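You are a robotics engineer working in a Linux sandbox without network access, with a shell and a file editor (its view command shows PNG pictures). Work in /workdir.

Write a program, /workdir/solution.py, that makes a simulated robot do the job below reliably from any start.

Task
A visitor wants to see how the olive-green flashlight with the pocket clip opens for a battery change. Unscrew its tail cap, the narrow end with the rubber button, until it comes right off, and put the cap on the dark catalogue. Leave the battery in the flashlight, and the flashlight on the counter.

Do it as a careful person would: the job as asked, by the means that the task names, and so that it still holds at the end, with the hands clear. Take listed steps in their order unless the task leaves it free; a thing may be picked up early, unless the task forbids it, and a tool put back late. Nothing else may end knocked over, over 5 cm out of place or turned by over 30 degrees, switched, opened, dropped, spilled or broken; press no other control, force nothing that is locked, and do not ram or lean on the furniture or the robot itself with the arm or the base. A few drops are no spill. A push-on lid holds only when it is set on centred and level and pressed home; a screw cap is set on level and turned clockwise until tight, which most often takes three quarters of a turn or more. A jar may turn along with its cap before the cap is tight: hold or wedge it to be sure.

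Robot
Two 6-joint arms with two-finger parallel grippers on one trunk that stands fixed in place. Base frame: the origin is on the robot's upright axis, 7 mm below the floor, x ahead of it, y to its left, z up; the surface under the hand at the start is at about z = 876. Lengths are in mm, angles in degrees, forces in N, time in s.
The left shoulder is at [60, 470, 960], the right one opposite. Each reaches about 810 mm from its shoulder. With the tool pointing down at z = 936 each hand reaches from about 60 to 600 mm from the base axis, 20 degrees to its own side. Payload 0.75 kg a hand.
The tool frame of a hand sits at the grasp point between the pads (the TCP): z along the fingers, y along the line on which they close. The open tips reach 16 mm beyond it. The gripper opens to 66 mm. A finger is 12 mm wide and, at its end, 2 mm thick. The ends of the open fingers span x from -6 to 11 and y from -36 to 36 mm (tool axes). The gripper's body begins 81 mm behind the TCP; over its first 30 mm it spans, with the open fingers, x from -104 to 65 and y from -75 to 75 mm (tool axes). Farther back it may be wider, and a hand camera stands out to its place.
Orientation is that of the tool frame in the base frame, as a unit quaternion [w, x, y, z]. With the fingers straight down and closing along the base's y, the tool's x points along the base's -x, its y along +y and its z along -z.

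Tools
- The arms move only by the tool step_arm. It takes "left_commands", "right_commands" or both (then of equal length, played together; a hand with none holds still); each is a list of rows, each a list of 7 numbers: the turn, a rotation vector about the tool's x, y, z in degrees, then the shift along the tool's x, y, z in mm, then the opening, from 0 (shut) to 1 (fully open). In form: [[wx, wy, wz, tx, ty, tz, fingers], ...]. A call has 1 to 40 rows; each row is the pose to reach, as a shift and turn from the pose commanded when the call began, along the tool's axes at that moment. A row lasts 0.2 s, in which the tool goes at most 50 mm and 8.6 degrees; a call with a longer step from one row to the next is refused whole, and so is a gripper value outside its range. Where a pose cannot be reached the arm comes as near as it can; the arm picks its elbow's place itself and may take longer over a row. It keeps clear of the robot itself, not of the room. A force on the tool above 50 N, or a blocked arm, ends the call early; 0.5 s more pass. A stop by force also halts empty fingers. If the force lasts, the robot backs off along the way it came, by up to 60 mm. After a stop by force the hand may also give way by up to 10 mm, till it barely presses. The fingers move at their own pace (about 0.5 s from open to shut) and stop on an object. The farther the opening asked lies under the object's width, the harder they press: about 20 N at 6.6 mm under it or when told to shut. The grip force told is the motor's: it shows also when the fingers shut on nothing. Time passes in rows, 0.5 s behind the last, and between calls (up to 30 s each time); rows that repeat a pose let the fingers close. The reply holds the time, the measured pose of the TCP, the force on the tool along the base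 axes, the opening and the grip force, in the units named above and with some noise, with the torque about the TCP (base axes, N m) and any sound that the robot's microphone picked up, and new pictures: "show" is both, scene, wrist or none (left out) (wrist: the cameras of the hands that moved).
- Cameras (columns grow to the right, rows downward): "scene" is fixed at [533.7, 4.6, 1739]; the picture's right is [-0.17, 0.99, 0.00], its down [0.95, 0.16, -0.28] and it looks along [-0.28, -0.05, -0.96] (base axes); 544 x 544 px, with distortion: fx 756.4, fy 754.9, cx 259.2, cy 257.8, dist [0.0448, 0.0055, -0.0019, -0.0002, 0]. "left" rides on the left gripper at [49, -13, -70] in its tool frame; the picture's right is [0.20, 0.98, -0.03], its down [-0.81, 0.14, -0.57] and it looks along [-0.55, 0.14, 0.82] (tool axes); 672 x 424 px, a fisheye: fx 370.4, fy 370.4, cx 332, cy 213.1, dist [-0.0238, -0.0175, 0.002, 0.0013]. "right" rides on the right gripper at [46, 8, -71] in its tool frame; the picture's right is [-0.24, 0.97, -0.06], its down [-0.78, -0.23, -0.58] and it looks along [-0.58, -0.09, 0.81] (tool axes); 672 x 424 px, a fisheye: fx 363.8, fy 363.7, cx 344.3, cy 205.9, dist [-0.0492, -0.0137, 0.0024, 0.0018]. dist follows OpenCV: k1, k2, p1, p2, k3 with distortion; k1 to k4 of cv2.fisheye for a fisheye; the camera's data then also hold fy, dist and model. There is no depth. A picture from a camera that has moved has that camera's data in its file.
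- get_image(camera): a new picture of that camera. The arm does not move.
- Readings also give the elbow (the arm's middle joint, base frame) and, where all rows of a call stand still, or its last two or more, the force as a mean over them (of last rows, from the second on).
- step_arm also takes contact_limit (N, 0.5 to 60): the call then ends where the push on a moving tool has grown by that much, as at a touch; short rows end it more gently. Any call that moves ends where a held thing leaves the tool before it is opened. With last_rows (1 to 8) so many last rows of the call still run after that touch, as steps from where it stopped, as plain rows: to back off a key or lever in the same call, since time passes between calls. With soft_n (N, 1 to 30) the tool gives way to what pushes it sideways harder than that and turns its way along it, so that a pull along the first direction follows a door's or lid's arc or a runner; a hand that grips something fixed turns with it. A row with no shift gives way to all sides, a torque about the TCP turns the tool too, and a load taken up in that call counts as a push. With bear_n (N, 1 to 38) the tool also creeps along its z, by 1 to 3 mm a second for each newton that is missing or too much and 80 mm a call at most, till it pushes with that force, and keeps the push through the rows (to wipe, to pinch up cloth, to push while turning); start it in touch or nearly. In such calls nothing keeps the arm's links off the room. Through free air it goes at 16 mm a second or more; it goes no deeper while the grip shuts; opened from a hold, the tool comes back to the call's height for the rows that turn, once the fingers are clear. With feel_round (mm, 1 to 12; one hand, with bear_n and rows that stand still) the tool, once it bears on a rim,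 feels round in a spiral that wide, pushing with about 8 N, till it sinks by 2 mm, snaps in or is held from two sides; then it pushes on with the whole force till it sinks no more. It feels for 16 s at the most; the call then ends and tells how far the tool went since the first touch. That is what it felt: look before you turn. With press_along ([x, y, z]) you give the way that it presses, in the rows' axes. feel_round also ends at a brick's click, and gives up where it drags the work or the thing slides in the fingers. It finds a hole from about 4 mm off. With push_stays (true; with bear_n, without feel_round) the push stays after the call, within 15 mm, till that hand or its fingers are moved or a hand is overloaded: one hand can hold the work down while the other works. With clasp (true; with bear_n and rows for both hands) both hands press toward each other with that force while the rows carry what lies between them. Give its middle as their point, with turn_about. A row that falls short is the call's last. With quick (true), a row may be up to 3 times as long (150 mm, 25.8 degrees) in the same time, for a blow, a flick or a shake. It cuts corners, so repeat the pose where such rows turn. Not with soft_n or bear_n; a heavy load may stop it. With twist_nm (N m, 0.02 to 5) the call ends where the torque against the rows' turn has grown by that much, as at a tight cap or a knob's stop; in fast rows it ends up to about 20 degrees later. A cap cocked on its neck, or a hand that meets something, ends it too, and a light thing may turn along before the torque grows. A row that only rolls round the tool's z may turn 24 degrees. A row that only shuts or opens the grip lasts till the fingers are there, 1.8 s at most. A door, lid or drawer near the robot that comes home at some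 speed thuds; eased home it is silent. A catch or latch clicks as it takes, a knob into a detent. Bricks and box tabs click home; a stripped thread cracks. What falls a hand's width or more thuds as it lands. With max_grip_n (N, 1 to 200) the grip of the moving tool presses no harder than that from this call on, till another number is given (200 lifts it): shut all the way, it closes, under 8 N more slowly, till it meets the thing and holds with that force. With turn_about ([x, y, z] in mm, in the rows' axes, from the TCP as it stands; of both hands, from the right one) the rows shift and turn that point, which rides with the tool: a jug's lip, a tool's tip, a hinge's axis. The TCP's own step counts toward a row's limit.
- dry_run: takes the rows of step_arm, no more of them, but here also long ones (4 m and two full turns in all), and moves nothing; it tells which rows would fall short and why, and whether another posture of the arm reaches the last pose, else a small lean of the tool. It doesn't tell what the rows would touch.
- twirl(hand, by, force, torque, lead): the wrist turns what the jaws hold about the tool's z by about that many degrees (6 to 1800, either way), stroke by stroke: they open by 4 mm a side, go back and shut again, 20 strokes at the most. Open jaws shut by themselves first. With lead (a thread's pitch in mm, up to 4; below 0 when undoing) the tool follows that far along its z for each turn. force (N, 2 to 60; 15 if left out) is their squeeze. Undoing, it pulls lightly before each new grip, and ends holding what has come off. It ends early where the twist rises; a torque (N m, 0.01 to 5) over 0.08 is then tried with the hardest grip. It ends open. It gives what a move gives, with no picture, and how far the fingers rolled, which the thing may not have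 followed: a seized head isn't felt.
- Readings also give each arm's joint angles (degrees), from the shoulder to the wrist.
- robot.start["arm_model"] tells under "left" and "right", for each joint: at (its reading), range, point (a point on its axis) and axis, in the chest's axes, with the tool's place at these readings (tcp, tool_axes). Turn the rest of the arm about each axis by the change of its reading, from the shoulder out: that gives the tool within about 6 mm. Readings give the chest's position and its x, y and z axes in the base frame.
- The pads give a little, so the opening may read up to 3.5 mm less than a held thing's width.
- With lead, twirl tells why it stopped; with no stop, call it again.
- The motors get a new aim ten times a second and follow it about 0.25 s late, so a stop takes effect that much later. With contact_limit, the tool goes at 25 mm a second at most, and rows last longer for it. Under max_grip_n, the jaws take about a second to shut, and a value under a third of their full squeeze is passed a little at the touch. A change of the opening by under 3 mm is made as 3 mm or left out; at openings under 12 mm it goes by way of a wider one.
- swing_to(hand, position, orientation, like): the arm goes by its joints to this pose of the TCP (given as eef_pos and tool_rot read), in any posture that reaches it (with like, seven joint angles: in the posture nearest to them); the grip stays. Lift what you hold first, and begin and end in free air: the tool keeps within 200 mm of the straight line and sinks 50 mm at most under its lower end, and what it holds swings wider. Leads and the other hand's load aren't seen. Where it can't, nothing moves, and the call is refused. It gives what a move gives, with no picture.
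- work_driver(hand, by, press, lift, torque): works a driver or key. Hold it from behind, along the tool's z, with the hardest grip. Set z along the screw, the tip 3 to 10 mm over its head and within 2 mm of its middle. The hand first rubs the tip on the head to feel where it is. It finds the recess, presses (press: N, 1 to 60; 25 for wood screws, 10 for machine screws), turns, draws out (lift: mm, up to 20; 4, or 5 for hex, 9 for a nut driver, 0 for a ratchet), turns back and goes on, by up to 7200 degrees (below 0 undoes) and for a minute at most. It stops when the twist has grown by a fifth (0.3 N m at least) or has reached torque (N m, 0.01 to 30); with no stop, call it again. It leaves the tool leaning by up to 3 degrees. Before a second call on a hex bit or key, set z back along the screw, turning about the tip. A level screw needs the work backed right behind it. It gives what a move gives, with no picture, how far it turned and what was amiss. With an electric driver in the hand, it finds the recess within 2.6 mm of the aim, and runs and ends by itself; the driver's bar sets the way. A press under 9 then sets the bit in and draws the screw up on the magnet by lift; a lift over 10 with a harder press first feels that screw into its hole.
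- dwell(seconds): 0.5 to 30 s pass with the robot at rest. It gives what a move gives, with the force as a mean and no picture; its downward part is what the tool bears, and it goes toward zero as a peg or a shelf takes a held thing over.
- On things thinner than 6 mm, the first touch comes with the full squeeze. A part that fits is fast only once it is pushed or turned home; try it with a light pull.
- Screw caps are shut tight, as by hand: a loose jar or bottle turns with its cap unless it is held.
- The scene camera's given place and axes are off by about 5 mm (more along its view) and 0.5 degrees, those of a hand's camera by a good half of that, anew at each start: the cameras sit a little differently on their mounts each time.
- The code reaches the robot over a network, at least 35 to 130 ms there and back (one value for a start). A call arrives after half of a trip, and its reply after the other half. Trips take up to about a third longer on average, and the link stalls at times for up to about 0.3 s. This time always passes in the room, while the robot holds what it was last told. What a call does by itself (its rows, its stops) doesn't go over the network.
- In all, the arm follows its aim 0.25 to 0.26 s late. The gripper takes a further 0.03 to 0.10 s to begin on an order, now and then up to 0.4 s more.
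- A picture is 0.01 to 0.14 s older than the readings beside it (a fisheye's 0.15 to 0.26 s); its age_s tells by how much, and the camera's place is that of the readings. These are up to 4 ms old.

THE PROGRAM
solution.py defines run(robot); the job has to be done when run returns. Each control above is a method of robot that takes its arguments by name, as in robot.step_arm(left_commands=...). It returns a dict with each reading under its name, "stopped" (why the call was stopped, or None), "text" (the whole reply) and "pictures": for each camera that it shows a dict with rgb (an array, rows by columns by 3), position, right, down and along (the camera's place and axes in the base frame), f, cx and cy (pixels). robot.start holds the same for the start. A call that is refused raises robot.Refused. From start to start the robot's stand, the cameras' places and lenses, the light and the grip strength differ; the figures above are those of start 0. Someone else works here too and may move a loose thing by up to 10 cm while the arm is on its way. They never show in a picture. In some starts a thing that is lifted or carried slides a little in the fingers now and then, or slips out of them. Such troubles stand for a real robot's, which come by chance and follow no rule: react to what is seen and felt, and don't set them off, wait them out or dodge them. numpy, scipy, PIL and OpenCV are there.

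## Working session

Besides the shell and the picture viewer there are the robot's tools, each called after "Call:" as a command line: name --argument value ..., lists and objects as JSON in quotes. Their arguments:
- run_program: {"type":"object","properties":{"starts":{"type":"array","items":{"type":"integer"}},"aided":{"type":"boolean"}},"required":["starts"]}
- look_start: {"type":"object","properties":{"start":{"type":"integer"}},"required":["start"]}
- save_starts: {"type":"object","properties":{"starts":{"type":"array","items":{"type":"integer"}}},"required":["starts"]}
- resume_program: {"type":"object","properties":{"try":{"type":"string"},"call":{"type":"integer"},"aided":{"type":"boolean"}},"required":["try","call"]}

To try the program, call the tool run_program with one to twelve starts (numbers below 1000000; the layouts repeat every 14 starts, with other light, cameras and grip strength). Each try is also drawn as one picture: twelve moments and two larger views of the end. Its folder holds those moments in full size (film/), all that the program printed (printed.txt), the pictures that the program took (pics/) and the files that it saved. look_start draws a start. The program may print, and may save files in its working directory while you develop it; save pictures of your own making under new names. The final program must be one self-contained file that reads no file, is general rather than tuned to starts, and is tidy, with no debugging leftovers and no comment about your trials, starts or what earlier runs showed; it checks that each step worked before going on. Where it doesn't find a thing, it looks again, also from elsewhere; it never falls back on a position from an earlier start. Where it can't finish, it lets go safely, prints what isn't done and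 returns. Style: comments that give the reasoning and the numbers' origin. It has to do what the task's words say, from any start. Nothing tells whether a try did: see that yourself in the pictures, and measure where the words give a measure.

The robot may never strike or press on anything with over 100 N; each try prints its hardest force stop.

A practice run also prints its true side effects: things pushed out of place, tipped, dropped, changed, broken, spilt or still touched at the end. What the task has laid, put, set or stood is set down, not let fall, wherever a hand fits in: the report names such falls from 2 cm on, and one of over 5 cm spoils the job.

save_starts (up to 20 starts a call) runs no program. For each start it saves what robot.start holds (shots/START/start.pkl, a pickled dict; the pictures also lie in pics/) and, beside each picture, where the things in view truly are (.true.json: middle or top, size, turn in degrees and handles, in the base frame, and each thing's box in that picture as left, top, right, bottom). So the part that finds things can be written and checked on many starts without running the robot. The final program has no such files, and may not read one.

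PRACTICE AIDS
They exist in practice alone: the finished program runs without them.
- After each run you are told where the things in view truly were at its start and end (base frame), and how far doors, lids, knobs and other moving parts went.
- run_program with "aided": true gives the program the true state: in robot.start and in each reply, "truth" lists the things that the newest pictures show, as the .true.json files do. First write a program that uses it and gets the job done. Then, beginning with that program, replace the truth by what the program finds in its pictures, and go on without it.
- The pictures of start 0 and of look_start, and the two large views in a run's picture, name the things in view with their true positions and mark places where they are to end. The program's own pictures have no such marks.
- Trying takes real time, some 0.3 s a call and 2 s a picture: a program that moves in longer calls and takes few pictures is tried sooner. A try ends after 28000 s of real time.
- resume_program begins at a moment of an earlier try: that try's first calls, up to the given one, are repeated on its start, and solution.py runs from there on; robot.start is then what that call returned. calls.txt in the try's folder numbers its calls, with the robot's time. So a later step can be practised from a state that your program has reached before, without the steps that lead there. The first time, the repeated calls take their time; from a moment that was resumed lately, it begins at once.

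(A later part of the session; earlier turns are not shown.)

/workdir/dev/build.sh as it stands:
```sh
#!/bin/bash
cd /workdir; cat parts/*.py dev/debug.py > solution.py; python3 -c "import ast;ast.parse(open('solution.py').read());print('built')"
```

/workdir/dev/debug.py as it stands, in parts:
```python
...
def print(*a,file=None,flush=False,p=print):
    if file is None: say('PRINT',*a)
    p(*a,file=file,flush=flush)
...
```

```bash
cd /workdir && cat parts/40_estimate.py parts/50_plan.py
```

```text
# ---------------------------------------------------------------- what is known

class View(Picture):
    """A new picture of a hand's camera, with the posture in which it was taken."""

    def __init__(self, arm):
        super().__init__(arm.camera)
        self.arm, self.reading = arm, arm.reading
        self.mount = arm.tool_at(arm.reading).inverse() @ self.pose


class Thing:
    """A round part. Its pose is kept in the frame of the hand that holds it,
    or in the base frame while no hand does."""

    def __init__(self, name, profile, slot):
        self.name, self.profile, self.slot = name, profile, slot
        self.holder, self.local = None, None
        self.fallen = False                 # it slipped out of a hand and hasn't been set down since
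        self.lost = False                   # its pose can't be trusted, so it has to be found afresh

    @property
    def pose(self):
        return self.holder.tool @ self.local if self.holder else self.local

    @property
    def upright(self):
        return not self.lost and angle_between(self.pose.z, UP) < 30

    @property
    def settled(self):
        return bool(self.local and not self.holder and not self.fallen and self.upright)


class Estimate:
    """Kalman filter over all that the hands' cameras can tell: how far each
    joint's reading and each camera's mount are off, the flashlight's length, the
    poses of its two parts and where it stood. The readings alone miss by up to 25 mm."""

    LENGTH = 24

    def __init__(self, arms):
        self.slots = {arm: np.arange(12) + 12 * k for k, arm in enumerate(arms)}
        self.body = Thing("flashlight", WHOLE, np.arange(25, 30))
        self.cap = Thing("cap", CAP, np.arange(30, 35))
        self.home = Thing("flashlight's place", WHOLE, np.arange(35, 40))
        # Joint offsets that add up to the 2 to 6 degrees that the robot's data
        # name, the mount's 3 mm and 0.3 degrees, and a pocket light of 14 cm.
        per_arm = [1, 1, 1, 3, 1.5, 3] + [3] * 3 + [0.35] * 3
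        self.P = np.diag(np.square(per_arm * 2 + [10] + [1] * 15)).astype(float)
        self.x = np.zeros(len(self.P))
        self.x[self.LENGTH] = 140
        for arm in arms:
            arm.offset = np.zeros(6)

    @property
    def length(self):
        return self.x[self.LENGTH]

    def middle(self, thing):
        return middle_of(thing.profile, self.length)

    def centre(self, thing):
        return thing.pose.at(self.middle(thing))

    def _tool(self, arm, x):
        return arm.tool_at(arm.reading + x[self.slots[arm][:6]]) if arm else Pose()

    def _camera(self, view, x):
        offset, shift, tilt = np.split(x[self.slots[view.arm]], [6, 9])
        return view.arm.tool_at(view.reading + offset) @ view.mount @ Pose(shift, turn(tilt))

    def _pose(self, thing, x):
        return self._tool(thing.holder, x) @ displaced(thing.local, self.middle(thing), x[thing.slot])

    def _update(self, miss, noise, gate=np.inf):
        """Takes in that miss(x) should be zero, unless that is too unlikely."""
        effect, value = slopes(miss, self.x), miss(self.x)
        weight = np.linalg.inv(effect @ self.P @ effect.T + noise)
        if value @ weight @ value > gate:
            return False
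        gain = self.P @ effect.T @ weight
        self.x = self.x - gain @ value
        self.P = self.P - gain @ effect @ self.P
        self.P = (self.P + self.P.T) / 2
        for arm, slot in self.slots.items():
            arm.offset = self.x[slot[:6]]
        for thing in (self.body, self.cap, self.home):
            if thing.local:
                thing.local = displaced(thing.local, self.middle(thing), self.x[thing.slot])
            self.x[thing.slot] = 0
        return True

    def _age(self):
        """The links sag with the posture, so the offsets drift as an arm moves."""
        for arm, slot in self.slots.items():
            self.P[slot[:6], slot[:6]] += 0.2 ** 2 * arm.travel / 60
            arm.travel = 0.0

    def loosen(self, thing, shift, tilt):
        self.P[thing.slot, thing.slot] += np.square(np.r_[np.ones(3) * shift, tilt, tilt])

    def place(self, thing, local, shift, tilt, holder=None):
        """Starts afresh with the thing near this pose."""
        thing.holder, thing.local, thing.lost = holder, local, False
        self.P[thing.slot, :] = self.P[:, thing.slot] = 0
        self.loosen(thing, shift, tilt)

    def mark_home(self):
        """Copies the standing flashlight's state, so that what is learnt later corrects its place too."""
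        self.home.local = self.body.local
        self.P[self.home.slot, :] = self.P[self.body.slot, :]
        self.P[:, self.home.slot] = self.P[:, self.body.slot]

    def lose(self, thing, counter):
        """The thing has fallen; the search for it is to begin straight below."""
        below = np.r_[self.centre(thing)[:2], counter]
        thing.holder, thing.local = None, Pose(below - self.middle(thing))
        thing.fallen = thing.lost = True

    def hand_over(self, thing, holder):
        """From now on the thing moves with holder, or with None stays where it is."""
        self._age()
        local = self._tool(holder, self.x).inverse() @ thing.pose
        change = np.eye(len(self.x))
        change[thing.slot] = slopes(lambda x: displacement(
            local, self.middle(thing), self._tool(holder, x).inverse() @ self._pose(thing, x)), self.x)
        self.P = change @ self.P @ change.T
        thing.holder, thing.local = holder, local

    def gripped(self, arm, thing):
        """Shut pads bring the axis midway between them, and parallel to them."""
        height = dot(arm.tool.p - thing.pose.p, thing.pose.z)

        def miss(x):
            held = self._tool(arm, x).inverse() @ self._pose(thing, x)
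            return np.array([held.at(UP * height)[1], np.degrees(held.z[1])])

        self._update(miss, np.diag([0.8, 1.0]) ** 2, gate=16)

    def locate(self, view):
        """Gives the view its camera's true place, as far as that is known by now."""
        self._age()
        view.pose = self._camera(view, self.x)
        return view

    def _miss(self, thing, view, seen, length):
        """As a function of the state: how far the thing lies from seen, a pose that
        was fitted with this length. A longer one farther off would look the same."""
        middle = middle_of(thing.profile, length)

        def miss(x):
            near = self._camera(view, x).inverse() @ self._pose(thing, x)
            return displacement(seen, middle, view.pose @ Pose(near.p * length / x[self.LENGTH], near.R))

        return miss

    def take_in(self, thing, sighting, gate=26):
        # Right sightings pass this gate in 9999 of 10000 cases (chi-square of five).
        return self._update(self._miss(thing, sighting.picture, sighting.pose, sighting.length),
                            sighting.doubt, gate)

    def _play_of(self, thing):
        """Covariance of a slide by 1 mm and 1 degree, along the pads or the counter."""
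        normal = np.array([0, 1, 0]) if thing.holder else UP
        pivot = np.r_[0, 0, 0, normal @ thing.local.R[:, :2]]
        play = np.zeros_like(self.P)
        play[np.ix_(thing.slot, thing.slot)] = np.diag(np.r_[1 - normal, 0, 0] + 0.01) + np.outer(pivot, pivot)
        return play

    def look(self, thing, view):
        """Finds the thing near where it is thought to be, and learns from that.
        That it has slid is believed only if the outline then fits clearly better.
        A sheen can hide the paint, so one fit goes by the edges alone."""
        effect = slopes(self._miss(thing, self.locate(view), thing.pose, self.length), self.x)
        before, play, fits = self.P, self._play_of(thing), []
        for slide, by_colour, toll in ((0, True, 0), (0, False, 0.06), (4, True, 0.08), (12, True, 0.2)):
            doubt = effect @ (before + slide ** 2 * play) @ effect.T + np.eye(5)
            sighting = Sighting(view, thing.pose, doubt, self.length, thing.profile, by_colour)
            if sighting.sound(toll):
                fits.append((sighting.quality - toll, slide, sighting))
        if fits:
            _, allowed, sighting = max(fits, key=lambda fit: fit[0])
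            # In the fingers a thing slides a little; on the counter it stays or is moved by centimetres.
            for slide in (0, 1.5, 4, max(allowed, 4)) if thing.holder else (0, 30):
                self.P = before + slide ** 2 * play
                if self.take_in(thing, sighting, gate=15 if slide < 4 else 26):
                    return True
        self.P = before
        return False


# ---------------------------------------------------------------- planning

# Balls (x, y, z, radius; tool frame) round the open fingers and round the rest
# of the hand: rail, motor, camera and bracket, after the sizes in the robot's data.
FINGER_BALLS = np.array([[2, side * y, z, r] for side in (-1, 1)
                         for y, z, r in ((35, 6, 10), (40, -22, 15), (46, -55, 22))], float)
HAND_BALLS = np.array([[0, -48, -92, 30], [0, 48, -92, 30], [0, 0, -105, 40], [0, 0, -155, 38],
                       [52, 0, -88, 32], [-87, 0, -115, 36]], float)
FINGER_TIPS = np.array([[x, side * (AJAR / 2 + 2), 16] for x in (-6, 6) for side in (-1, 1)])
CAMERA = np.array([50.0, 0, -72])
GAZE = rot_y(-20) @ UP              # the camera sees this way past the fingers
STAND_OFF = 65                      # a grip is approached from this far along the fingers
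FAR_OFF = 105                       # or from here, while the hand's own place is still unsure
LEANS = np.arange(0, 71, 5)         # a hand that leans reaches farther
ALL_ROUND = np.arange(-180, 180, 7.5)
EASY = 6                            # a plan that costs more comes near a joint's limit
LIFT = 40                           # things rise and sink straight by this much
SWING = 10                          # a plan has room for a held thing to swing by this much
ROLL = 145                          # a stroke rolls the wrist from +ROLL to -ROLL
RAISED = np.array([0.0, -15, 50, 0, 90, 0])     # hand 40 cm over the shoulder, drawn in


def grip_pose(height, lean, azimuth):
    """The tool in a thing's frame: on its axis, leaning from it toward azimuth.
    The camera is on the lower side, where it sees the most of the thing."""
    return Pose(UP * height, rot_z(azimuth) @ rot_y(lean) @ np.diag([1.0, -1, -1]))


def moved_balls(pose, balls):
    centres = pose.at(balls[:, :3])
    return np.concatenate([centres, np.broadcast_to(balls[:, 3:], centres.shape[:-1] + (1,))], -1)


def ball_gaps(balls, others):
    """For each ball the gap to the nearest of the others."""
    a, b = balls[..., :3], others[..., :3]
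    square = column(dot(a, a)) + dot(b, b)[..., None, :] - 2 * a @ b.swapaxes(-1, -2)
    return (np.sqrt(np.abs(square)) - others[..., None, :, 3]).min(-1) - balls[..., 3]


def pinch(room, easy):
    """A cost that is 0 with easy room, 1 with none, and steep beyond."""
    return np.sum(np.maximum(1 - room / easy, 0) ** 2 + 30 * np.maximum(-room / easy, 0), axis=-1)


class Planner:
    """Chooses grips, postures and paths that keep clear of what is known to be there."""

    def __init__(self, estimate, counter, clearings, bottles):
        self.things = [thing for thing in (estimate.body, estimate.cap) if thing.local]
        self.length, self.counter, self.clearings = estimate.length, counter, clearings
        # Upright posts (place, radius, top): the robot's mast, and each bottle's
        # body and neck with 15 mm to spare.
        self.posts = [(np.array([-90, 0]), 70, 3000)] + [
            (place, radius * self.length + 15, counter + top * self.length + 15)
            for place in bottles for radius, top in ((0.24, 1.3), (0.12, 1.55))]

    def thing_balls(self, thing):
        low, high = thing.profile[0][0] * self.length + 10, thing.profile[-1][0] * self.length - 12
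        balls = [[0, 0, height, 15] for height in np.linspace(low, high, 1 + int((high - low) / 20))]
        return moved_balls(thing.local, np.array(balls))

    def balls(self, arm, q, loaded=True):
        """Balls round the forearm, the hand and what it holds."""
        loads = [self.thing_balls(thing) for thing in self.things if loaded and thing.holder is arm]
        fingers = FINGER_BALLS * ([1, 0.5, 1, 1] if loads else 1)
        elbow, tool = arm.links(q)
        balls = moved_balls(tool, np.concatenate([[[0, 0, -HAND, 42]] * 6, HAND_BALLS, fingers, *loads]))
        balls[..., :6, :3] += (elbow - tool.backed(HAND).p)[..., None, :] * column(np.linspace(0, 1, 6))
        return balls

    def others(self, arm):
        """The other arm, and the things that this one doesn't hold."""
        loose = [self.thing_balls(thing) for thing in self.things if not thing.holder]
        return np.concatenate([self.balls(arm.other, arm.other.joints), *loose])

    def gaps(self, balls, others):
        """For each ball the gap to the counter, the posts and the other balls."""
        z, radius = balls[..., 2], balls[..., 3]
        gaps = np.minimum(z - radius - self.counter, ball_gaps(balls, others))
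        for place, width, top in self.posts:
            gaps = np.minimum(gaps, np.maximum(norm(balls[..., :2] - place) - width, z - top) - radius)
        return gaps

    def elbow_room(self, arm, tool):
        """The gap to the other arm, as this one comes down to the pose tool."""
        q = arm.joints_for(tool.shifted(UP * column([0, LIFT, 2 * LIFT])))
        return ball_gaps(self.balls(arm, q), self.balls(arm.other, arm.other.joints)).min()

    def cost(self, arm, q, others, loaded=True):
        """How near a posture comes to the joints' limits and to things. A gap is easy
        from 40 mm on, which is what readings and sightings may be off together."""
        balls = self.balls(arm, q, loaded)
        # Mugs and glasses of up to 11 cm are hard to see, so they are taken to
        # stand everywhere but round the flashlight's place and on the catalogue.
        free = balls[..., 2] - self.counter - 110
        for place, radius in self.clearings:
            free = np.maximum(free, radius - norm(balls[..., :2] - place[:2]))
        return (pinch(arm.leeway(q), np.array([10, 10, 22, 20, 10, 12]))
                + pinch(self.gaps(balls, others), 40) + 0.1 * pinch(free - balls[..., 3], 30)
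                # Near the waist's axis a small miss of the wrist swings the whole arm.
                + pinch(norm(balls[..., :1, :2] - arm.shoulder[:2]) - 100, 60))

    def tipping(self, arm, tool):
        """A cost for not carrying the flashlight tail up, for its battery could slide out."""
        return sum((np.maximum(angle_between(tool.R @ thing.local.z, UP) - 20, 0) / 12) ** 2
                   for thing in self.things if thing.holder is arm and thing.profile is not CAP)

    def posture_near(self, arm, wanted, also=lambda q: 0):
        """The posture wanted, changed as far as is needed to keep clear of things and to keep a further cost low."""
        others = self.others(arm)

        def cost(q):
            return (3 * (self.cost(arm, q, others) + also(q)) + self.tipping(arm, arm.tool_at(q))
                    + (norm(q - wanted) / 15) ** 2)

        return cheapest(cost, wanted, 20, [600] * 6)

    def offer(self, thing, grip, back):
        """A posture in which the arm that holds the thing lets the other hand come to this grip from so far back."""
        holder, taker = thing.holder, thing.holder.other

        def cost(q):
            tool, others = holder.tool_at(q) @ thing.local @ grip, self.balls(holder, q, False)
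            return sum(self.cost(taker, taker.joints_for(tool.backed(by)), others, False) for by in (0, back))

        return self.posture_near(holder, holder.joints, cost)

    def route(self, arm, goal):
        """A path of joint postures to goal, by three stops."""
        start, others = arm.joints, self.others(arm)
        blend = np.array([np.interp(np.linspace(0, 4, 33), range(5), e) for e in np.eye(5)]).T
        straight = np.linspace(start, goal, 5)

        def path(detours):
            return blend @ straight + blend[:, 1:4] @ detours.reshape(-1, 3, 6)

        def cost(detours):
            q = path(detours)
            tool = arm.tool_at(q)
            toll = 1 + 3 * self.cost(arm, q, others) + self.tipping(arm, tool)
            way = norm(np.diff(tool.p, axis=1)) + 2 * norm(np.diff(q, axis=1))
            return dot(way, toll[:, 1:] + toll[:, :-1])

        overhead = (RAISED - straight[1:4]) * [0, 1, 1, 0, 0, 0]
        guesses = np.outer([0, 0.3, 0.6, 1], overhead.ravel())
        best = path(cheapest(cost, guesses, 14, [150] * 12, narrowing=0.8))[0]
        gaps = self.gaps(self.balls(arm, best), others).min(1)
        if gaps.min() < min(0, gaps[0] - 3) or arm.leeway(best).min() < min(-GRACE, arm.leeway(start).min()):
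            raise Trouble(f"no clear way for the {arm.side} arm")
        return best[1:]

    def lookout(self, arm, point, distance):
        """A posture from which the hand's camera looks steeply down at point."""
        others = self.others(arm)
        # Shut fingers hide the picture's middle, and leave its upper corners free.
        gazes = turn(column([-22, 22] if arm.holds else [0]) * [1, 0, 0]) @ GAZE

        def cost(q):
            tool = arm.tool_at(q)
            sight = point - tool.at(CAMERA)
            aside = np.min([angle_between(sight, tool.R @ gaze) for gaze in gazes], axis=0)
            return ((aside / 8) ** 2 + ((norm(sight) - distance) / 40) ** 2
                    + ((angle_between(sight, -UP) - 35) / 25) ** 2 + (norm(q - arm.joints) / 200) ** 2
                    + 3 * self.cost(arm, q, others))

        return cheapest(cost, arm.joints, np.array([40, 25, 25, 40, 30, 100]), [1200] * 8)

    def _best_grip(self, arm, pose, grips, cost, other_joints=RAISED):
        """The grip, and its cost, that leaves the most room to come from the stand-off and to lift."""
        others = self.balls(arm.other, other_joints, loaded=False)
        tool = pose @ grips
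        postures = [arm.joints_for(each) for each in (tool, tool.backed(STAND_OFF), tool.shifted(UP * LIFT))]
        cost = cost + (postures[0][:, 5] / 150) ** 2 + sum(
            self.cost(arm, q, others, loaded=False) + (norm(q - postures[0]) / 90) ** 2 for q in postures)
        return grips.pick(np.argmin(cost)), cost.min()

    def grip(self, arm, pose, height):
        """A grip on a standing thing, as steep as is easy, and its cost."""
        lean, azimuth = (a.ravel() for a in np.meshgrid(LEANS, ALL_ROUND))
        return self._best_grip(arm, pose, grip_pose(height, lean, azimuth), (lean / 40) ** 2)

    def grip_like(self, arm, pose, grip):
        """The same grip on a thing in the other hand, turned about its axis no more than needed."""
        return self._best_grip(arm, pose, Pose(R=rot_z(ALL_ROUND)) @ grip, (ALL_ROUND / 60) ** 2, arm.other.joints)[0]

    def low_grip(self, arm, pose, height, leans, most):
        """A grip on a low thing, drawn back so that the finger tips stay 4 mm above
        what it lies on, and its cost. With more than the lean most, the hand's camera
        would meet the counter before the thing stands."""
        lean, azimuth = (a.ravel() for a in np.meshgrid(leans, ALL_ROUND))
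        tool = pose @ grip_pose(height, lean, azimuth)
        lowest = tool.at(FINGER_TIPS)[..., 2].min(1)
        ground = pose.at(UP * height)[2] - CAP[1][1] * self.length
        back = np.maximum(ground + 4 - lowest, 0) / np.maximum(-tool.z[:, 2], 0.1)
        # Drawn back by more than 12 mm, the tips hardly reach past the thing's axis.
        cost = ((back / 7) ** 2 + 5 * np.maximum(back - 12, 0)
                + (angle_between(tool.z, -UP) / 40) ** 2 + EASY * (lean > most))
        return self._best_grip(arm, pose, pose.inverse() @ tool.backed(column(back)), cost)

    def landing(self, arm, foot, places, costs, tilts, spin_cost=0):
        """The tool pose that sets foot, a frame in the tool's, on one of the places, and its cost."""
        others = self.others(arm)
        which, spin, tilt = (a.ravel() for a in np.meshgrid(range(len(places)), np.arange(-180, 180, 10), tilts))
        # A tilt toward the shoulder lengthens the reach. The fingers must still open sideways.
        hinge = unit(np.cross(places[which] - arm.shoulder, UP))
        tool = Pose(places[which], turn(hinge * column(tilt)) @ rot_z(spin)) @ foot.inverse()
        low, high = arm.joints_for(tool), arm.joints_for(tool.shifted(UP * LIFT))
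        cost = (self.cost(arm, low, others, loaded=False) + self.cost(arm, high, others, loaded=False)
                + np.asarray(costs)[which] + (tilt / 10) ** 2 + (tool.R[:, 2, 1] / 0.1) ** 2
                + spin_cost * np.minimum((spin / 40) ** 2, 1) + (norm(high - arm.joints) / 250) ** 2)
        return tool.pick(np.argmin(cost)), cost.min()

    def meeting(self, worker, body, home):
        """Where the other hand is to take the flashlight by its head, so that the
        worker can turn the cap along its axis. Gives the flashlight's pose there,
        which is as near to home and as upright as is easy, and the other hand's grip."""
        helper = worker.other
        on_cap = grip_pose(self.length, 0, 0)

        def choice(x):
            pose = Pose(x[..., :3], turn(x[..., 3:5] @ np.eye(3)[:2]) @ rot_z(x[..., 5]))
            return pose, grip_pose(HEAD_GRIP * self.length, x[..., 6], x[..., 7])

        def cost(x):
            pose, grip = choice(x)
            holding, coming = (helper.joints_for((pose @ grip).backed(back)) for back in (0, FAR_OFF))
            giving, leaving, turning, over = (worker.joints_for((pose @ each).backed(back))
                                              for each in (body.local.inverse(), on_cap) for back in (0, STAND_OFF))
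            turning[:, 5], over[:, 5] = ROLL, -ROLL
            giver, taker = self.balls(worker, giving, False), self.balls(helper, holding, False)
            return (sum(self.cost(helper, q, giver, False) for q in (holding, coming))
                    + sum(self.cost(worker, q, taker, False) for q in (giving, leaving, turning, over))
                    # The wrists get more room, for they make up for how the flashlight swings in the fingers.
                    + sum(pinch(q[:, 4:5] - LOWEST[4], 25) + 5 * pinch(HIGHEST[4] - q[:, 4:5], 30)
                          for q in (holding, coming, giving, turning, over))
                    + (norm(x[:, 3:5]) / 22) ** 2 + ((x[:, 6] - 85) / 12) ** 2
                    + norm(pose.p - home) / 250)

        guess = [320, 0, self.counter + 170, 0, 0, 0, 85, 0]
        spread = np.array([90, 110, 50, 12, 12, 150, 6, 150])
        return choice(cheapest(cost, guess, spread, [3000] + [700] * 13, narrowing=0.72))
```

```bash
cd /workdir && sed -n 283,315p parts/60_job.py
```

```text
    def worker_for(self, grip):
        """The hand that best reaches both the flashlight and the catalogue."""
        def cost(arm):
            lay = 0 if self.catalogue is None else self.cap_landing(arm, self.turning_grip().inverse())[1]
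            return grip(arm)[1] + min(lay, 15)

        return min(self.arms, key=cost)

    # ------------------------------------------------------------ steps

    def survey(self):
        """Finds the standing flashlight: first ahead and where the arms point, then all round."""
        for all_round in (False, True):
            self.overviews = []
            for arm in self.arms:
                waists = np.arange(70, -141, -30) if all_round else np.arange(55, min(-36, arm.joints[0] - 30), -30)
                self.overviews += self.sweep(arm, waists[::-1])
            self.overviews.append(Picture(self.scene))
            # Any counter height is tried at which these arms could work.
            found = [sighting for picture in self.overviews
                     for sighting in spot(picture, self.length, WHOLE, np.arange(780, 1081, 20))
                     if min(norm(sighting.pose.p - arm.shoulder) for arm in self.arms) < 850]

            def votes(one):
                return one.support + sum((each.support * each.cover) ** 2 for each in found
                                         if norm(each.pose.p - one.pose.p) < 130) * 5

            if any(self.confirm(sighting, found) for sighting in sorted(found, key=votes, reverse=True)[:3]):
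                return
        raise Trouble("the olive flashlight was not found")

    def confirm(self, sighting, found):
```

```bash
cd /workdir && cat parts/*.py > solution.py && cp solution.py dev/good4.py && python - <<'E'
import ast,re,collections
src=open('solution.py').read();t=ast.parse(src)
print('lines',src.count('\n'),'long',[i+1 for i,l in enumerate(src.split('\n')) if len(l)>120])
words=collections.Counter(re.findall(r'[A-Za-z_]\w*',re.sub(r'#.*','',src)))
defs=[n.name for n in ast.walk(t) if isinstance(n,(ast.FunctionDef,ast.ClassDef))]
defs+=[x.id for n in t.body if isinstance(n,ast.Assign) for g in n.targets for x in ast.walk(g) if isinstance(x,ast.Name)]
defs+=[n.attr for n in ast.walk(t) if isinstance(n,ast.Attribute) and isinstance(n.ctx,ast.Store)]
print('unused',sorted({d for d in defs if words[d]<2}))
for f in ast.walk(t):
    if isinstance(f,ast.FunctionDef):
        st={n.id for n in ast.walk(f) if isinstance(n,ast.Name) and isinstance(n.ctx,ast.Store)}|{a.arg for a in f.args.args}
        ld={n.id for n in ast.walk(f) if isinstance(n,ast.Name) and isinstance(n.ctx,ast.Load)}
        u=st-ld-{'_','self'}
        if u: print('unused local',f.name,u)
E
grep -n -i -E "truth|pickle|open\(|dbg|debug|trial|runs?/|start [0-9]|earlier|hack" solution.py; python -m pyflakes solution.py 2>&1 | head -5; md5sum solution.py
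```

```text
lines 1850 long []
unused ['__matmul__', 'run']
python3.13: No module named pyflakes
0d0b4bcecc6713a84624495c4282976c  solution.py
```

Call:
run_program --starts '[424242,424243,424244,424245,424246,424247,424248,424249,424251,424252,424253,424254]' --aided false

```text
start 424242: the program ran to its end; ended at 302 s after 156 calls; force stops 0; side effects: none; picture: runs/037_start424242/film.png
truly, at the start (base frame, mm): slim clip flashlight middle [490.0, -44.0, 929.0], turned -14.0 degrees; finch flashlight tail switch middle [490.0, -44.0, 1008.0], slid to -0.0 (shut 0.0, open 2.0); tail cap middle [490.0, -44.0, 995.0], turned -14.0 degrees; bound catalogue middle [437.0, -221.0, 880.0], turned -93.0 degrees; water bottle middle [502.0, -461.0, 975.0], turned -103.0 degrees; lid middle [638.0, -369.0, 1071.0], turned -58.0 degrees; water bottle middle [638.0, -369.0, 975.0], turned -58.0 degrees
truly, at the end (base frame, mm): slim clip flashlight middle [488.0, -44.0, 929.0], turned -13.0 degrees; lid middle [502.0, -461.0, 1071.0], turned -103.0 degrees; lid middle [638.0, -369.0, 1071.0], turned -58.0 degrees
truly, parts that move: finch flashlight tail switch slides from 0 (shut) to 2 (open) mm: -0 at the start, -0 to -0 on the way, -0 at the end; finch flashlight pocket clip turns from 0 (shut) to 6 (open) degrees: -0 at the start, -0 to -0 on the way, -0 at the end; flashlights drawer slides from 0 (shut) to 353 (open) mm: 43.9 at the start, 43.9 to 43.9 on the way, 43.9 at the end; wren flashlight tail switch slides from 0 (shut) to 2 (open) mm: -0 at the start, -0 to -0 on the way, -0 at the end; vole flashlight tail switch slides from 0 (shut) to 2 (open) mm: -0 at the start, -0 to -0 on the way, -0 at the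 end; tester contact arm turns from 0 (shut) to 100 (open) degrees: -0 at the start, -0 to -0 on the way, -0 at the end; kite flashlight pocket clip turns from 0 (shut) to 6 (open) degrees: -0 at the start, -0 to -0 on the way, -0 at the end
Done.

start 424243: the program ran to its end; ended at 337 s after 171 calls; force stops 0; side effects: none; picture: runs/037_start424243/film.png
truly, at the start (base frame, mm): slim clip flashlight middle [578.0, 30.0, 921.0], turned 9.0 degrees; finch flashlight tail switch middle [578.0, 30.0, 1000.0], slid to -0.0 (shut 0.0, open 2.0); tail cap middle [578.0, 30.0, 987.0], turned 9.0 degrees; bound catalogue middle [536.0, -143.0, 871.0], turned -87.0 degrees; finch flashlight pocket clip middle [580.0, 17.0, 948.0], turned to -0.0 degrees (shut 0.0, open 6.0); water bottle middle [586.0, -335.0, 967.0], turned -152.0 degrees
truly, at the end (base frame, mm): slim clip flashlight middle [576.0, 31.0, 921.0], turned 19.0 degrees; lid middle [586.0, -335.0, 1063.0], turned -152.0 degrees
truly, parts that move: finch flashlight tail switch slides from 0 (shut) to 2 (open) mm: -0 at the start, -0 to -0 on the way, -0 at the end; finch flashlight pocket clip turns from 0 (shut) to 6 (open) degrees: -0 at the start, -0 to -0 on the way, -0 at the end; wren flashlight tail switch slides from 0 (shut) to 2 (open) mm: -0 at the start, -0 to -0 on the way, -0 at the end; kite flashlight pocket clip turns from 0 (shut) to 6 (open) degrees: -0 at the start, -0 to -0 on the way, -0 at the end; trail flashlight tail switch slides from 0 (shut) to 2 (open) mm: -0 at the start, -0 to -0 on the way, -0 at the end; tester contact arm turns from 0 (shut) to 100 (open) degrees: -0 at the start, -0 to -0 on the way, -0 at the end
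Done.

start 424244: the program ran to its end; ended at 324 s after 173 calls; force stops 0; side effects: none; picture: runs/037_start424244/film.png
truly, at the start (base frame, mm): slim clip flashlight middle [118.0, 836.0, 1024.0], turned 82.0 degrees; lid middle [-37.0, 815.0, 1182.0], turned 130.0 degrees; tail cap middle [118.0, 836.0, 1097.0], turned 82.0 degrees; water bottle middle [-37.0, 815.0, 1075.0], turned 130.0 degrees; finch flashlight pocket clip middle [132.0, 834.0, 1054.0], turned to -0.0 degrees (shut 0.0, open 6.0); bound catalogue middle [286.0, 776.0, 969.0], turned -6.0 degrees; spec card middle [140.0, 1088.0, 1002.0], turned -4.0 degrees; spec card middle [-40.0, 1107.0, 1002.0], turned -5.0 degrees; slim fluted flashlight middle [139.0, 1156.0, 1063.0], turned -4.0 degrees
truly, at the end (base frame, mm): slim clip flashlight middle [118.0, 837.0, 1024.0], turned 83.0 degrees; finch flashlight tail switch middle [284.0, 772.0, 1001.0], slid to -0.0 (shut 0.0, open 3.0); tail cap middle [284.0, 772.0, 986.0], turned 169.0 degrees
truly, parts that move: finch flashlight pocket clip turns from 0 (shut) to 6 (open) degrees: -0 at the start, -0 to -0 on the way, -0 at the end; finch flashlight tail switch slides from 0 (shut) to 3 (open) mm: -0 at the start, -0 to -0 on the way, -0 at the end; wren flashlight tail switch slides from 0 (shut) to 3 (open) mm: -0 at the start, -0 to -0 on the way, -0 at the end
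Done.

start 424245: the program ran to its end; ended at 360 s after 179 calls; force stops 0; side effects: none; picture: runs/037_start424245/film.png
truly, at the start (base frame, mm): slim clip flashlight middle [598.0, 116.0, 1050.0], turned -8.0 degrees; finch flashlight tail switch middle [598.0, 116.0, 1139.0], slid to -0.0 (shut 0.0, open 3.0); tail cap middle [598.0, 116.0, 1124.0], turned -8.0 degrees; lid middle [620.0, 293.0, 1212.0], turned 159.0 degrees; finch flashlight pocket clip middle [596.0, 102.0, 1080.0], turned to -0.0 degrees (shut 0.0, open 6.0); water bottle middle [620.0, 293.0, 1102.0], turned 159.0 degrees; battery tester middle [663.0, -611.0, 1038.0], turned -50.0 degrees; tester contact arm middle [704.0, -577.0, 1131.0], turned to -0.0 degrees (shut 0.0, open 100.0); bound catalogue middle [530.0, -80.0, 993.0], turned -97.0 degrees
truly, at the end (base frame, mm): slim clip flashlight middle [579.0, 124.0, 1050.0], turned -12.0 degrees; lid middle [620.0, 293.0, 1212.0], turned 159.0 degrees; water bottle middle [620.0, 293.0, 1102.0], turned 159.0 degrees
truly, parts that move: finch flashlight tail switch slides from 0 (shut) to 3 (open) mm: -0 at the start, -0 to -0 on the way, -0 at the end; finch flashlight pocket clip turns from 0 (shut) to 6 (open) degrees: -0 at the start, -0 to -0 on the way, -0 at the end; tester contact arm turns from 0 (shut) to 100 (open) degrees: -0 at the start, -0 to -0 on the way, -0 at the end; wren flashlight tail switch slides from 0 (shut) to 3 (open) mm: -0 at the start, -0 to -0 on the way, -0 at the end; vole flashlight tail switch slides from 0 (shut) to 3 (open) mm: -0 at the start, -0 to -0 on the way, -0 at the end
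Done.

start 424246: the program ran to its end; ended at 322 s after 161 calls; force stops 0; side effects: none; picture: runs/037_start424246/film.png
truly, at the start (base frame, mm): slim clip flashlight middle [421.0, 761.0, 1055.0], turned 60.0 degrees
truly, at the end (base frame, mm): slim clip flashlight middle [419.0, 760.0, 1055.0], turned 68.0 degrees; lid middle [271.0, 856.0, 1218.0], turned -69.0 degrees; battery middle [418.0, 759.0, 1096.0], turned 79.0 degrees; finch flashlight pocket clip middle [432.0, 754.0, 1086.0], turned to -0.0 degrees (shut 0.0, open 6.0); water bottle middle [271.0, 856.0, 1108.0], turned -69.0 degrees; finch flashlight tail switch middle [531.0, 578.0, 1031.0], slid to -0.0 (shut 0.0, open 3.0); tail cap middle [531.0, 578.0, 1016.0], turned 112.0 degrees; bound catalogue middle [537.0, 605.0, 998.0], turned -43.0 degrees
truly, parts that move: finch flashlight tail switch slides from 0 (shut) to 3 (open) mm: -0 at the start, -0 to -0 on the way, -0 at the end; finch flashlight pocket clip turns from 0 (shut) to 6 (open) degrees: -0 at the start, -0 to -0 on the way, -0 at the end; wren flashlight tail switch slides from 0 (shut) to 3 (open) mm: -0 at the start, -0 to -0 on the way, -0 at the end; flashlights drawer slides from 0 (shut) to 407 (open) mm: 0 at the start, 0 to 0 on the way, 0 at the end
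Done.

start 424247: the program ran to its end; ended at 338 s after 168 calls; force stops 0; side effects: none; picture: runs/037_start424247/film.png
truly, at the start (base frame, mm): slim clip flashlight middle [147.0, -842.0, 1050.0], turned -77.0 degrees; tail cap middle [147.0, -842.0, 1125.0], turned -77.0 degrees; finch flashlight pocket clip middle [133.0, -846.0, 1080.0], turned to -0.0 degrees (shut 0.0, open 6.0); lid middle [277.0, -779.0, 1212.0], turned 12.0 degrees; lid middle [267.0, -645.0, 1212.0], turned 127.0 degrees; water bottle middle [277.0, -779.0, 1102.0], turned 12.0 degrees; water bottle middle [267.0, -645.0, 1102.0], turned 127.0 degrees; bound catalogue middle [-49.0, -829.0, 994.0], turned -174.0 degrees; tumbler middle [-292.0, -789.0, 1037.0], turned -79.0 degrees; spec card middle [163.0, -1109.0, 1028.0], turned -172.0 degrees
truly, at the end (base frame, mm): slim clip flashlight middle [148.0, -839.0, 1050.0], turned -100.0 degrees; lid middle [267.0, -645.0, 1212.0], turned 127.0 degrees; lid middle [277.0, -779.0, 1212.0], turned 12.0 degrees; water bottle middle [267.0, -645.0, 1102.0], turned 127.0 degrees; water bottle middle [277.0, -779.0, 1102.0], turned 12.0 degrees; battery middle [149.0, -839.0, 1091.0], turned -102.0 degrees; finch flashlight pocket clip middle [134.0, -837.0, 1080.0], turned to -0.0 degrees (shut 0.0, open 6.0)
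truly, parts that move: finch flashlight pocket clip turns from 0 (shut) to 6 (open) degrees: -0 at the start, -0 to -0 on the way, -0 at the end; finch flashlight tail switch slides from 0 (shut) to 3 (open) mm: -0 at the start, -0 to -0 on the way, -0 at the end; wren flashlight tail switch slides from 0 (shut) to 3 (open) mm: -0 at the start, -0 to -0 on the way, -0 at the end
Done.

start 424248: the program ran to its end; ended at 306 s after 163 calls; force stops 0; side effects: none; picture: runs/037_start424248/film.png
truly, at the start (base frame, mm): slim clip flashlight middle [530.0, 505.0, 1056.0], turned -16.0 degrees; order card middle [356.0, -550.0, 996.0], turned -86.0 degrees; rubber stamp middle [493.0, -614.0, 1037.0], turned -90.0 degrees; mug middle [372.0, 682.0, 1046.0], turned -127.0 degrees; pen middle [334.0, -762.0, 1001.0], turned -65.0 degrees; ink pad middle [444.0, -752.0, 1003.0], turned -90.0 degrees; lid middle [531.0, 712.0, 1218.0], turned -116.0 degrees; ink pad lid middle [519.0, -752.0, 1006.0], turned to 180.0 degrees (shut 0.0, open 180.0); battery middle [647.0, -598.0, 1036.0], turned 180.0 degrees; water bottle middle [531.0, 712.0, 1108.0], turned -116.0 degrees; battery middle [647.0, -651.0, 1036.0], turned 180.0 degrees; lumen meter zero key middle [711.0, -499.0, 1063.0], slid to -0.0 (shut 0.0, open 2.0); lumen meter power key middle [711.0, -368.0, 1063.0], slid to -0.0 (shut 0.0, open 2.0); battery middle [647.0, -704.0, 1036.0], turned 180.0 degrees; finch flashlight tail switch middle [530.0, 505.0, 1146.0], slid to -0.0 (shut 0.0, open 3.0); tail cap middle [530.0, 505.0, 1131.0], turned -16.0 degrees
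truly, at the end (base frame, mm): slim clip flashlight middle [529.0, 504.0, 1056.0], turned -22.0 degrees; battery middle [528.0, 504.0, 1097.0], turned -12.0 degrees; finch flashlight pocket clip middle [523.0, 491.0, 1087.0], turned to -0.0 degrees (shut 0.0, open 6.0); lid middle [531.0, 712.0, 1218.0], turned -116.0 degrees; finch flashlight tail switch middle [479.0, 315.0, 1032.0], slid to -0.0 (shut 0.0, open 3.0); tail cap middle [479.0, 315.0, 1017.0], turned -10.0 degrees; mug middle [372.0, 682.0, 1046.0], turned -127.0 degrees; water bottle middle [531.0, 712.0, 1108.0], turned -116.0 degrees; bound catalogue middle [495.0, 321.0, 1000.0], turned -90.0 degrees; order card middle [356.0, -550.0, 996.0], turned -86.0 degrees
truly, parts that move: ink pad lid turns from 0 (shut) to 180 (open) degrees: 180 at the start, 180 to 180 on the way, 180 at the end; lumen meter zero key slides from 0 (shut) to 2 (open) mm: -0 at the start, -0 to -0 on the way, -0 at the end; lumen meter power key slides from 0 (shut) to 2 (open) mm: -0 at the start, -0 to -0 on the way, -0 at the end; finch flashlight tail switch slides from 0 (shut) to 3 (open) mm: -0 at the start, -0 to -0 on the way, -0 at the end; finch flashlight pocket clip turns from 0 (shut) to 6 (open) degrees: -0 at the start, -0 to -0 on the way, -0 at the end; wren flashlight tail switch slides from 0 (shut) to 3 (open) mm: -0 at the start, -0 to -0 on the way, -0 at the end
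Done.

start 424249: the program ran to its end; ended at 347 s after 174 calls; force stops 0; side effects: none; picture: runs/037_start424249/film.png
truly, at the start (base frame, mm): slim clip flashlight middle [520.0, 30.0, 914.0], turned 13.0 degrees; finch flashlight tail switch middle [520.0, 30.0, 993.0], slid to -0.0 (shut 0.0, open 2.0); tail cap middle [520.0, 30.0, 980.0], turned 13.0 degrees; finch flashlight pocket clip middle [523.0, 18.0, 941.0], turned to -0.0 degrees (shut 0.0, open 6.0); bound catalogue middle [483.0, -140.0, 865.0], turned -88.0 degrees; lid middle [662.0, 49.0, 1056.0], turned 71.0 degrees; water bottle middle [662.0, 49.0, 960.0], turned 71.0 degrees
truly, at the end (base frame, mm): slim clip flashlight middle [520.0, 28.0, 914.0], turned 8.0 degrees
truly, parts that move: finch flashlight tail switch slides from 0 (shut) to 2 (open) mm: -0 at the start, -0 to -0 on the way, -0 at the end; finch flashlight pocket clip turns from 0 (shut) to 6 (open) degrees: -0 at the start, -0 to -0 on the way, -0 at the end; wren flashlight tail switch slides from 0 (shut) to 2 (open) mm: -0 at the start, -0 to -0 on the way, -0 at the end; kite flashlight pocket clip turns from 0 (shut) to 6 (open) degrees: -0 at the start, -0 to -0 on the way, -0 at the end; tester contact arm turns from 0 (shut) to 100 (open) degrees: -0 at the start, -0 to -0 on the way, -0 at the end
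Done.

start 424251: the program ran to its end; ended at 314 s after 161 calls; force stops 0; side effects: none; picture: runs/037_start424251/film.png
truly, at the start (base frame, mm): slim clip flashlight middle [542.0, -502.0, 1056.0], turned -11.0 degrees; finch flashlight tail switch middle [542.0, -502.0, 1145.0], slid to -0.0 (shut 0.0, open 3.0); tail cap middle [542.0, -502.0, 1130.0], turned -11.0 degrees; finch flashlight pocket clip middle [539.0, -516.0, 1086.0], turned to -0.0 degrees (shut 0.0, open 6.0); tumbler middle [621.0, -396.0, 1043.0], turned -133.0 degrees
truly, at the end (base frame, mm): slim clip flashlight middle [539.0, -501.0, 1056.0], turned -9.0 degrees; battery middle [538.0, -501.0, 1096.0], turned -7.0 degrees; finch flashlight pocket clip middle [536.0, -515.0, 1086.0], turned to -0.0 degrees (shut 0.0, open 6.0); lid middle [717.0, -507.0, 1217.0], turned 118.0 degrees; finch flashlight tail switch middle [493.0, -682.0, 1033.0], slid to -0.0 (shut 0.0, open 3.0); tail cap middle [493.0, -682.0, 1018.0], turned 49.0 degrees; bound catalogue middle [480.0, -672.0, 1000.0], turned -96.0 degrees
truly, parts that move: finch flashlight tail switch slides from 0 (shut) to 3 (open) mm: -0 at the start, -0 to -0 on the way, -0 at the end; finch flashlight pocket clip turns from 0 (shut) to 6 (open) degrees: -0 at the start, -0 to -0 on the way, -0 at the end; wren flashlight tail switch slides from 0 (shut) to 3 (open) mm: -0 at the start, -0 to -0 on the way, -0 at the end
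Done.

start 424252: the program ran to its end; ended at 324 s after 159 calls; force stops 0; side effects: none; picture: runs/037_start424252/film.png
truly, at the start (base frame, mm): slim clip flashlight middle [498.0, 46.0, 925.0], turned -8.0 degrees; finch flashlight tail switch middle [498.0, 46.0, 1003.0], slid to -0.0 (shut 0.0, open 2.0); tail cap middle [498.0, 46.0, 990.0], turned -8.0 degrees; finch flashlight pocket clip middle [497.0, 34.0, 951.0], turned to -0.0 degrees (shut 0.0, open 6.0); bound catalogue middle [469.0, -130.0, 876.0], turned -86.0 degrees; lid middle [654.0, 127.0, 1065.0], turned 115.0 degrees; water bottle middle [654.0, 127.0, 970.0], turned 115.0 degrees
truly, at the end (base frame, mm): slim clip flashlight middle [497.0, 46.0, 925.0], turned 1.0 degrees
truly, parts that move: finch flashlight tail switch slides from 0 (shut) to 2 (open) mm: -0 at the start, -0 to -0 on the way, -0 at the end; finch flashlight pocket clip turns from 0 (shut) to 6 (open) degrees: -0 at the start, -0 to -0 on the way, -0 at the end; wren flashlight tail switch slides from 0 (shut) to 2 (open) mm: -0 at the start, -0 to -0 on the way, -0 at the end; vole flashlight tail switch slides from 0 (shut) to 2 (open) mm: -0 at the start, -0 to -0 on the way, -0 at the end
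Done.

start 424253: the program ran to its end; ended at 340 s after 172 calls; force stops 0; side effects: none; picture: runs/037_start424253/film.png
truly, at the start (base frame, mm): slim clip flashlight middle [565.0, 4.0, 954.0], turned -11.0 degrees; finch flashlight tail switch middle [565.0, 4.0, 1034.0], slid to -0.0 (shut 0.0, open 2.0); tail cap middle [565.0, 4.0, 1021.0], turned -11.0 degrees; finch flashlight pocket clip middle [562.0, -9.0, 981.0], turned to -0.0 degrees (shut 0.0, open 6.0); bound catalogue middle [524.0, -159.0, 903.0], turned -89.0 degrees; lid middle [571.0, -384.0, 1099.0], turned -82.0 degrees; lid middle [704.0, 17.0, 1099.0], turned -161.0 degrees
truly, at the end (base frame, mm): slim clip flashlight middle [564.0, 2.0, 954.0], turned -1.0 degrees; lid middle [571.0, -384.0, 1099.0], turned -82.0 degrees
truly, parts that move: finch flashlight tail switch slides from 0 (shut) to 2 (open) mm: -0 at the start, -0 to -0 on the way, -0 at the end; finch flashlight pocket clip turns from 0 (shut) to 6 (open) degrees: -0 at the start, -0 to -0 on the way, -0 at the end; wren flashlight tail switch slides from 0 (shut) to 2 (open) mm: -0 at the start, -0 to -0 on the way, -0 at the end; kite flashlight pocket clip turns from 0 (shut) to 6 (open) degrees: -0 at the start, -0 to -0 on the way, -0 at the end; stoat flashlight tail switch slides from 0 (shut) to 2 (open) mm: -0 at the start, -0 to -0 on the way, -0 at the end
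Done.

start 424254: the program ran to its end; ended at 319 s after 166 calls; force stops 0; side effects: none; picture: runs/037_start424254/film.png
truly, at the start (base frame, mm): slim clip flashlight middle [547.0, -66.0, 953.0], turned -23.0 degrees; finch flashlight tail switch middle [547.0, -66.0, 1034.0], slid to -0.0 (shut 0.0, open 2.0); tail cap middle [547.0, -66.0, 1021.0], turned -23.0 degrees; finch flashlight pocket clip middle [542.0, -78.0, 981.0], turned to -0.0 degrees (shut 0.0, open 6.0); bound catalogue middle [481.0, -227.0, 902.0], turned -96.0 degrees; lid middle [685.0, -68.0, 1099.0], turned 80.0 degrees; lid middle [508.0, -493.0, 1099.0], turned -63.0 degrees
truly, at the end (base frame, mm): slim clip flashlight middle [546.0, -67.0, 953.0], turned -22.0 degrees; lid middle [508.0, -493.0, 1099.0], turned -63.0 degrees; lid middle [680.0, -431.0, 1099.0], turned -36.0 degrees
truly, parts that move: finch flashlight tail switch slides from 0 (shut) to 2 (open) mm: -0 at the start, -0 to -0 on the way, -0 at the end; finch flashlight pocket clip turns from 0 (shut) to 6 (open) degrees: -0 at the start, -0 to -0 on the way, -0 at the end; wren flashlight tail switch slides from 0 (shut) to 2 (open) mm: -0 at the start, -0 to -0 on the way, -0 at the end
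Done.
```

```bash
cd /workdir && md5sum solution.py dev/good4.py && for d in runs/037_*; do echo "$d: $(cat $d/printed.txt | tr '\n' ' ')"; done; ls runs/037_start424242 runs/037_start424242/film; ls runs/037_start424242/pics | tail -8; tail -12 runs/037_start424242/calls.txt | cut -c1-150
```

```text
0d0b4bcecc6713a84624495c4282976c  solution.py
0d0b4bcecc6713a84624495c4282976c  dev/good4.py
runs/037_start424242: Done. 
runs/037_start424243: Done. 
runs/037_start424244: Done. 
runs/037_start424245: Done. 
runs/037_start424246: Done. 
runs/037_start424247: Done. 
runs/037_start424248: Done. 
runs/037_start424249: Done. 
runs/037_start424251: Done. 
runs/037_start424252: Done. 
runs/037_start424253: Done. 
runs/037_start424254: Done. 
runs/037_start424242:
calls.txt
film
film.png
pics
printed.txt
solution.py

runs/037_start424242/film:
00_0s.png
01_27s.png
02_40s.png
03_60s.png
04_83s.png
05_102s.png
06_115s.png
07_146s.png
08_187s.png
09_225s.png
10_271s.png
11_302s.png
164_right.json
164_right.png
180_right.json
180_right.png
182_right.json
182_right.png
184_right.json
184_right.png
145 285.5 s step_arm
146 286.4 s step_arm
147 287.6 s step_arm
148 289.0 s step_arm
149 291.2 s step_arm
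150 292.6 s step_arm
151 292.6 s get_image
152 295.0 s step_arm
153 295.1 s get_image
154 298.1 s step_arm
155 298.2 s get_image
156 302.5 s step_arm
```

View /workdir/runs/037_start424242/film.png

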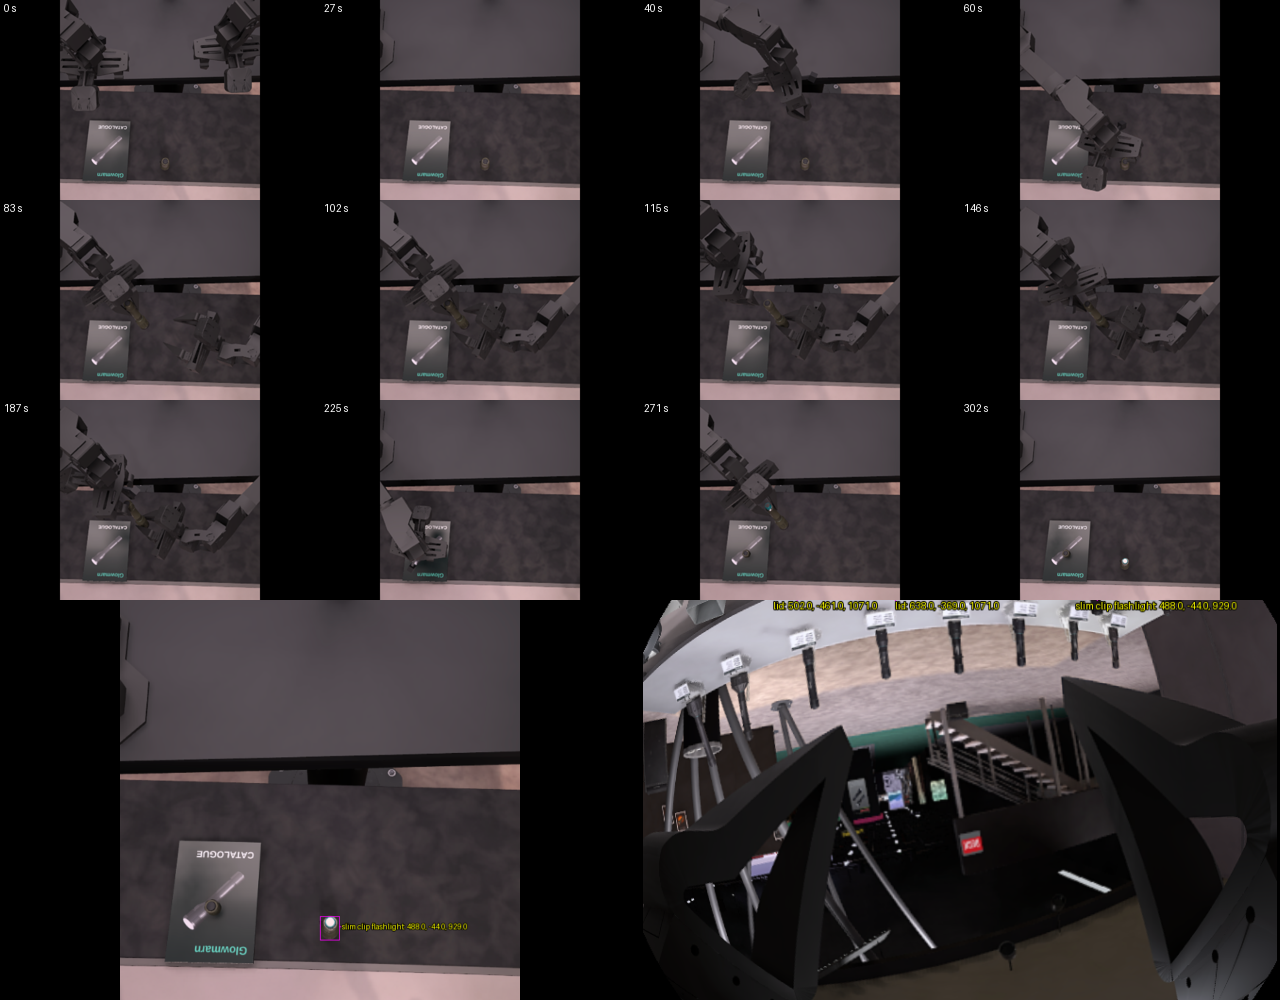

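```bash
cd /workdir && cat > dev/lastpics.py <<'E'
import sys,glob,numpy as np
from PIL import Image,ImageDraw
R=sys.argv[2:];W,H=448,283
M=Image.new('RGB',(W*4,H*((len(R)+1)//2)))
for i,r in enumerate(R):
    ps=sorted(glob.glob(r+'/pics/*.png'))[-2:]
    for k,p in enumerate(ps):
        a=np.asarray(Image.open(p).convert('RGB').resize((W,H),Image.LANCZOS))/255
        im=Image.fromarray(np.uint8(a**0.65*255));ImageDraw.Draw(im).text((30,4),r.split('_')[-1]+' '+p.split('/')[-1],fill='yellow')
        M.paste(im,((i%2*2+k)*W,i//2*H))
M.save(sys.argv[1])
E
A=(runs/037_*); python dev/lastpics.py dev/m0.png "${A[@]:0:6}"; python dev/lastpics.py dev/m1.png "${A[@]:6:6}"; echo made
```

```text
made
```

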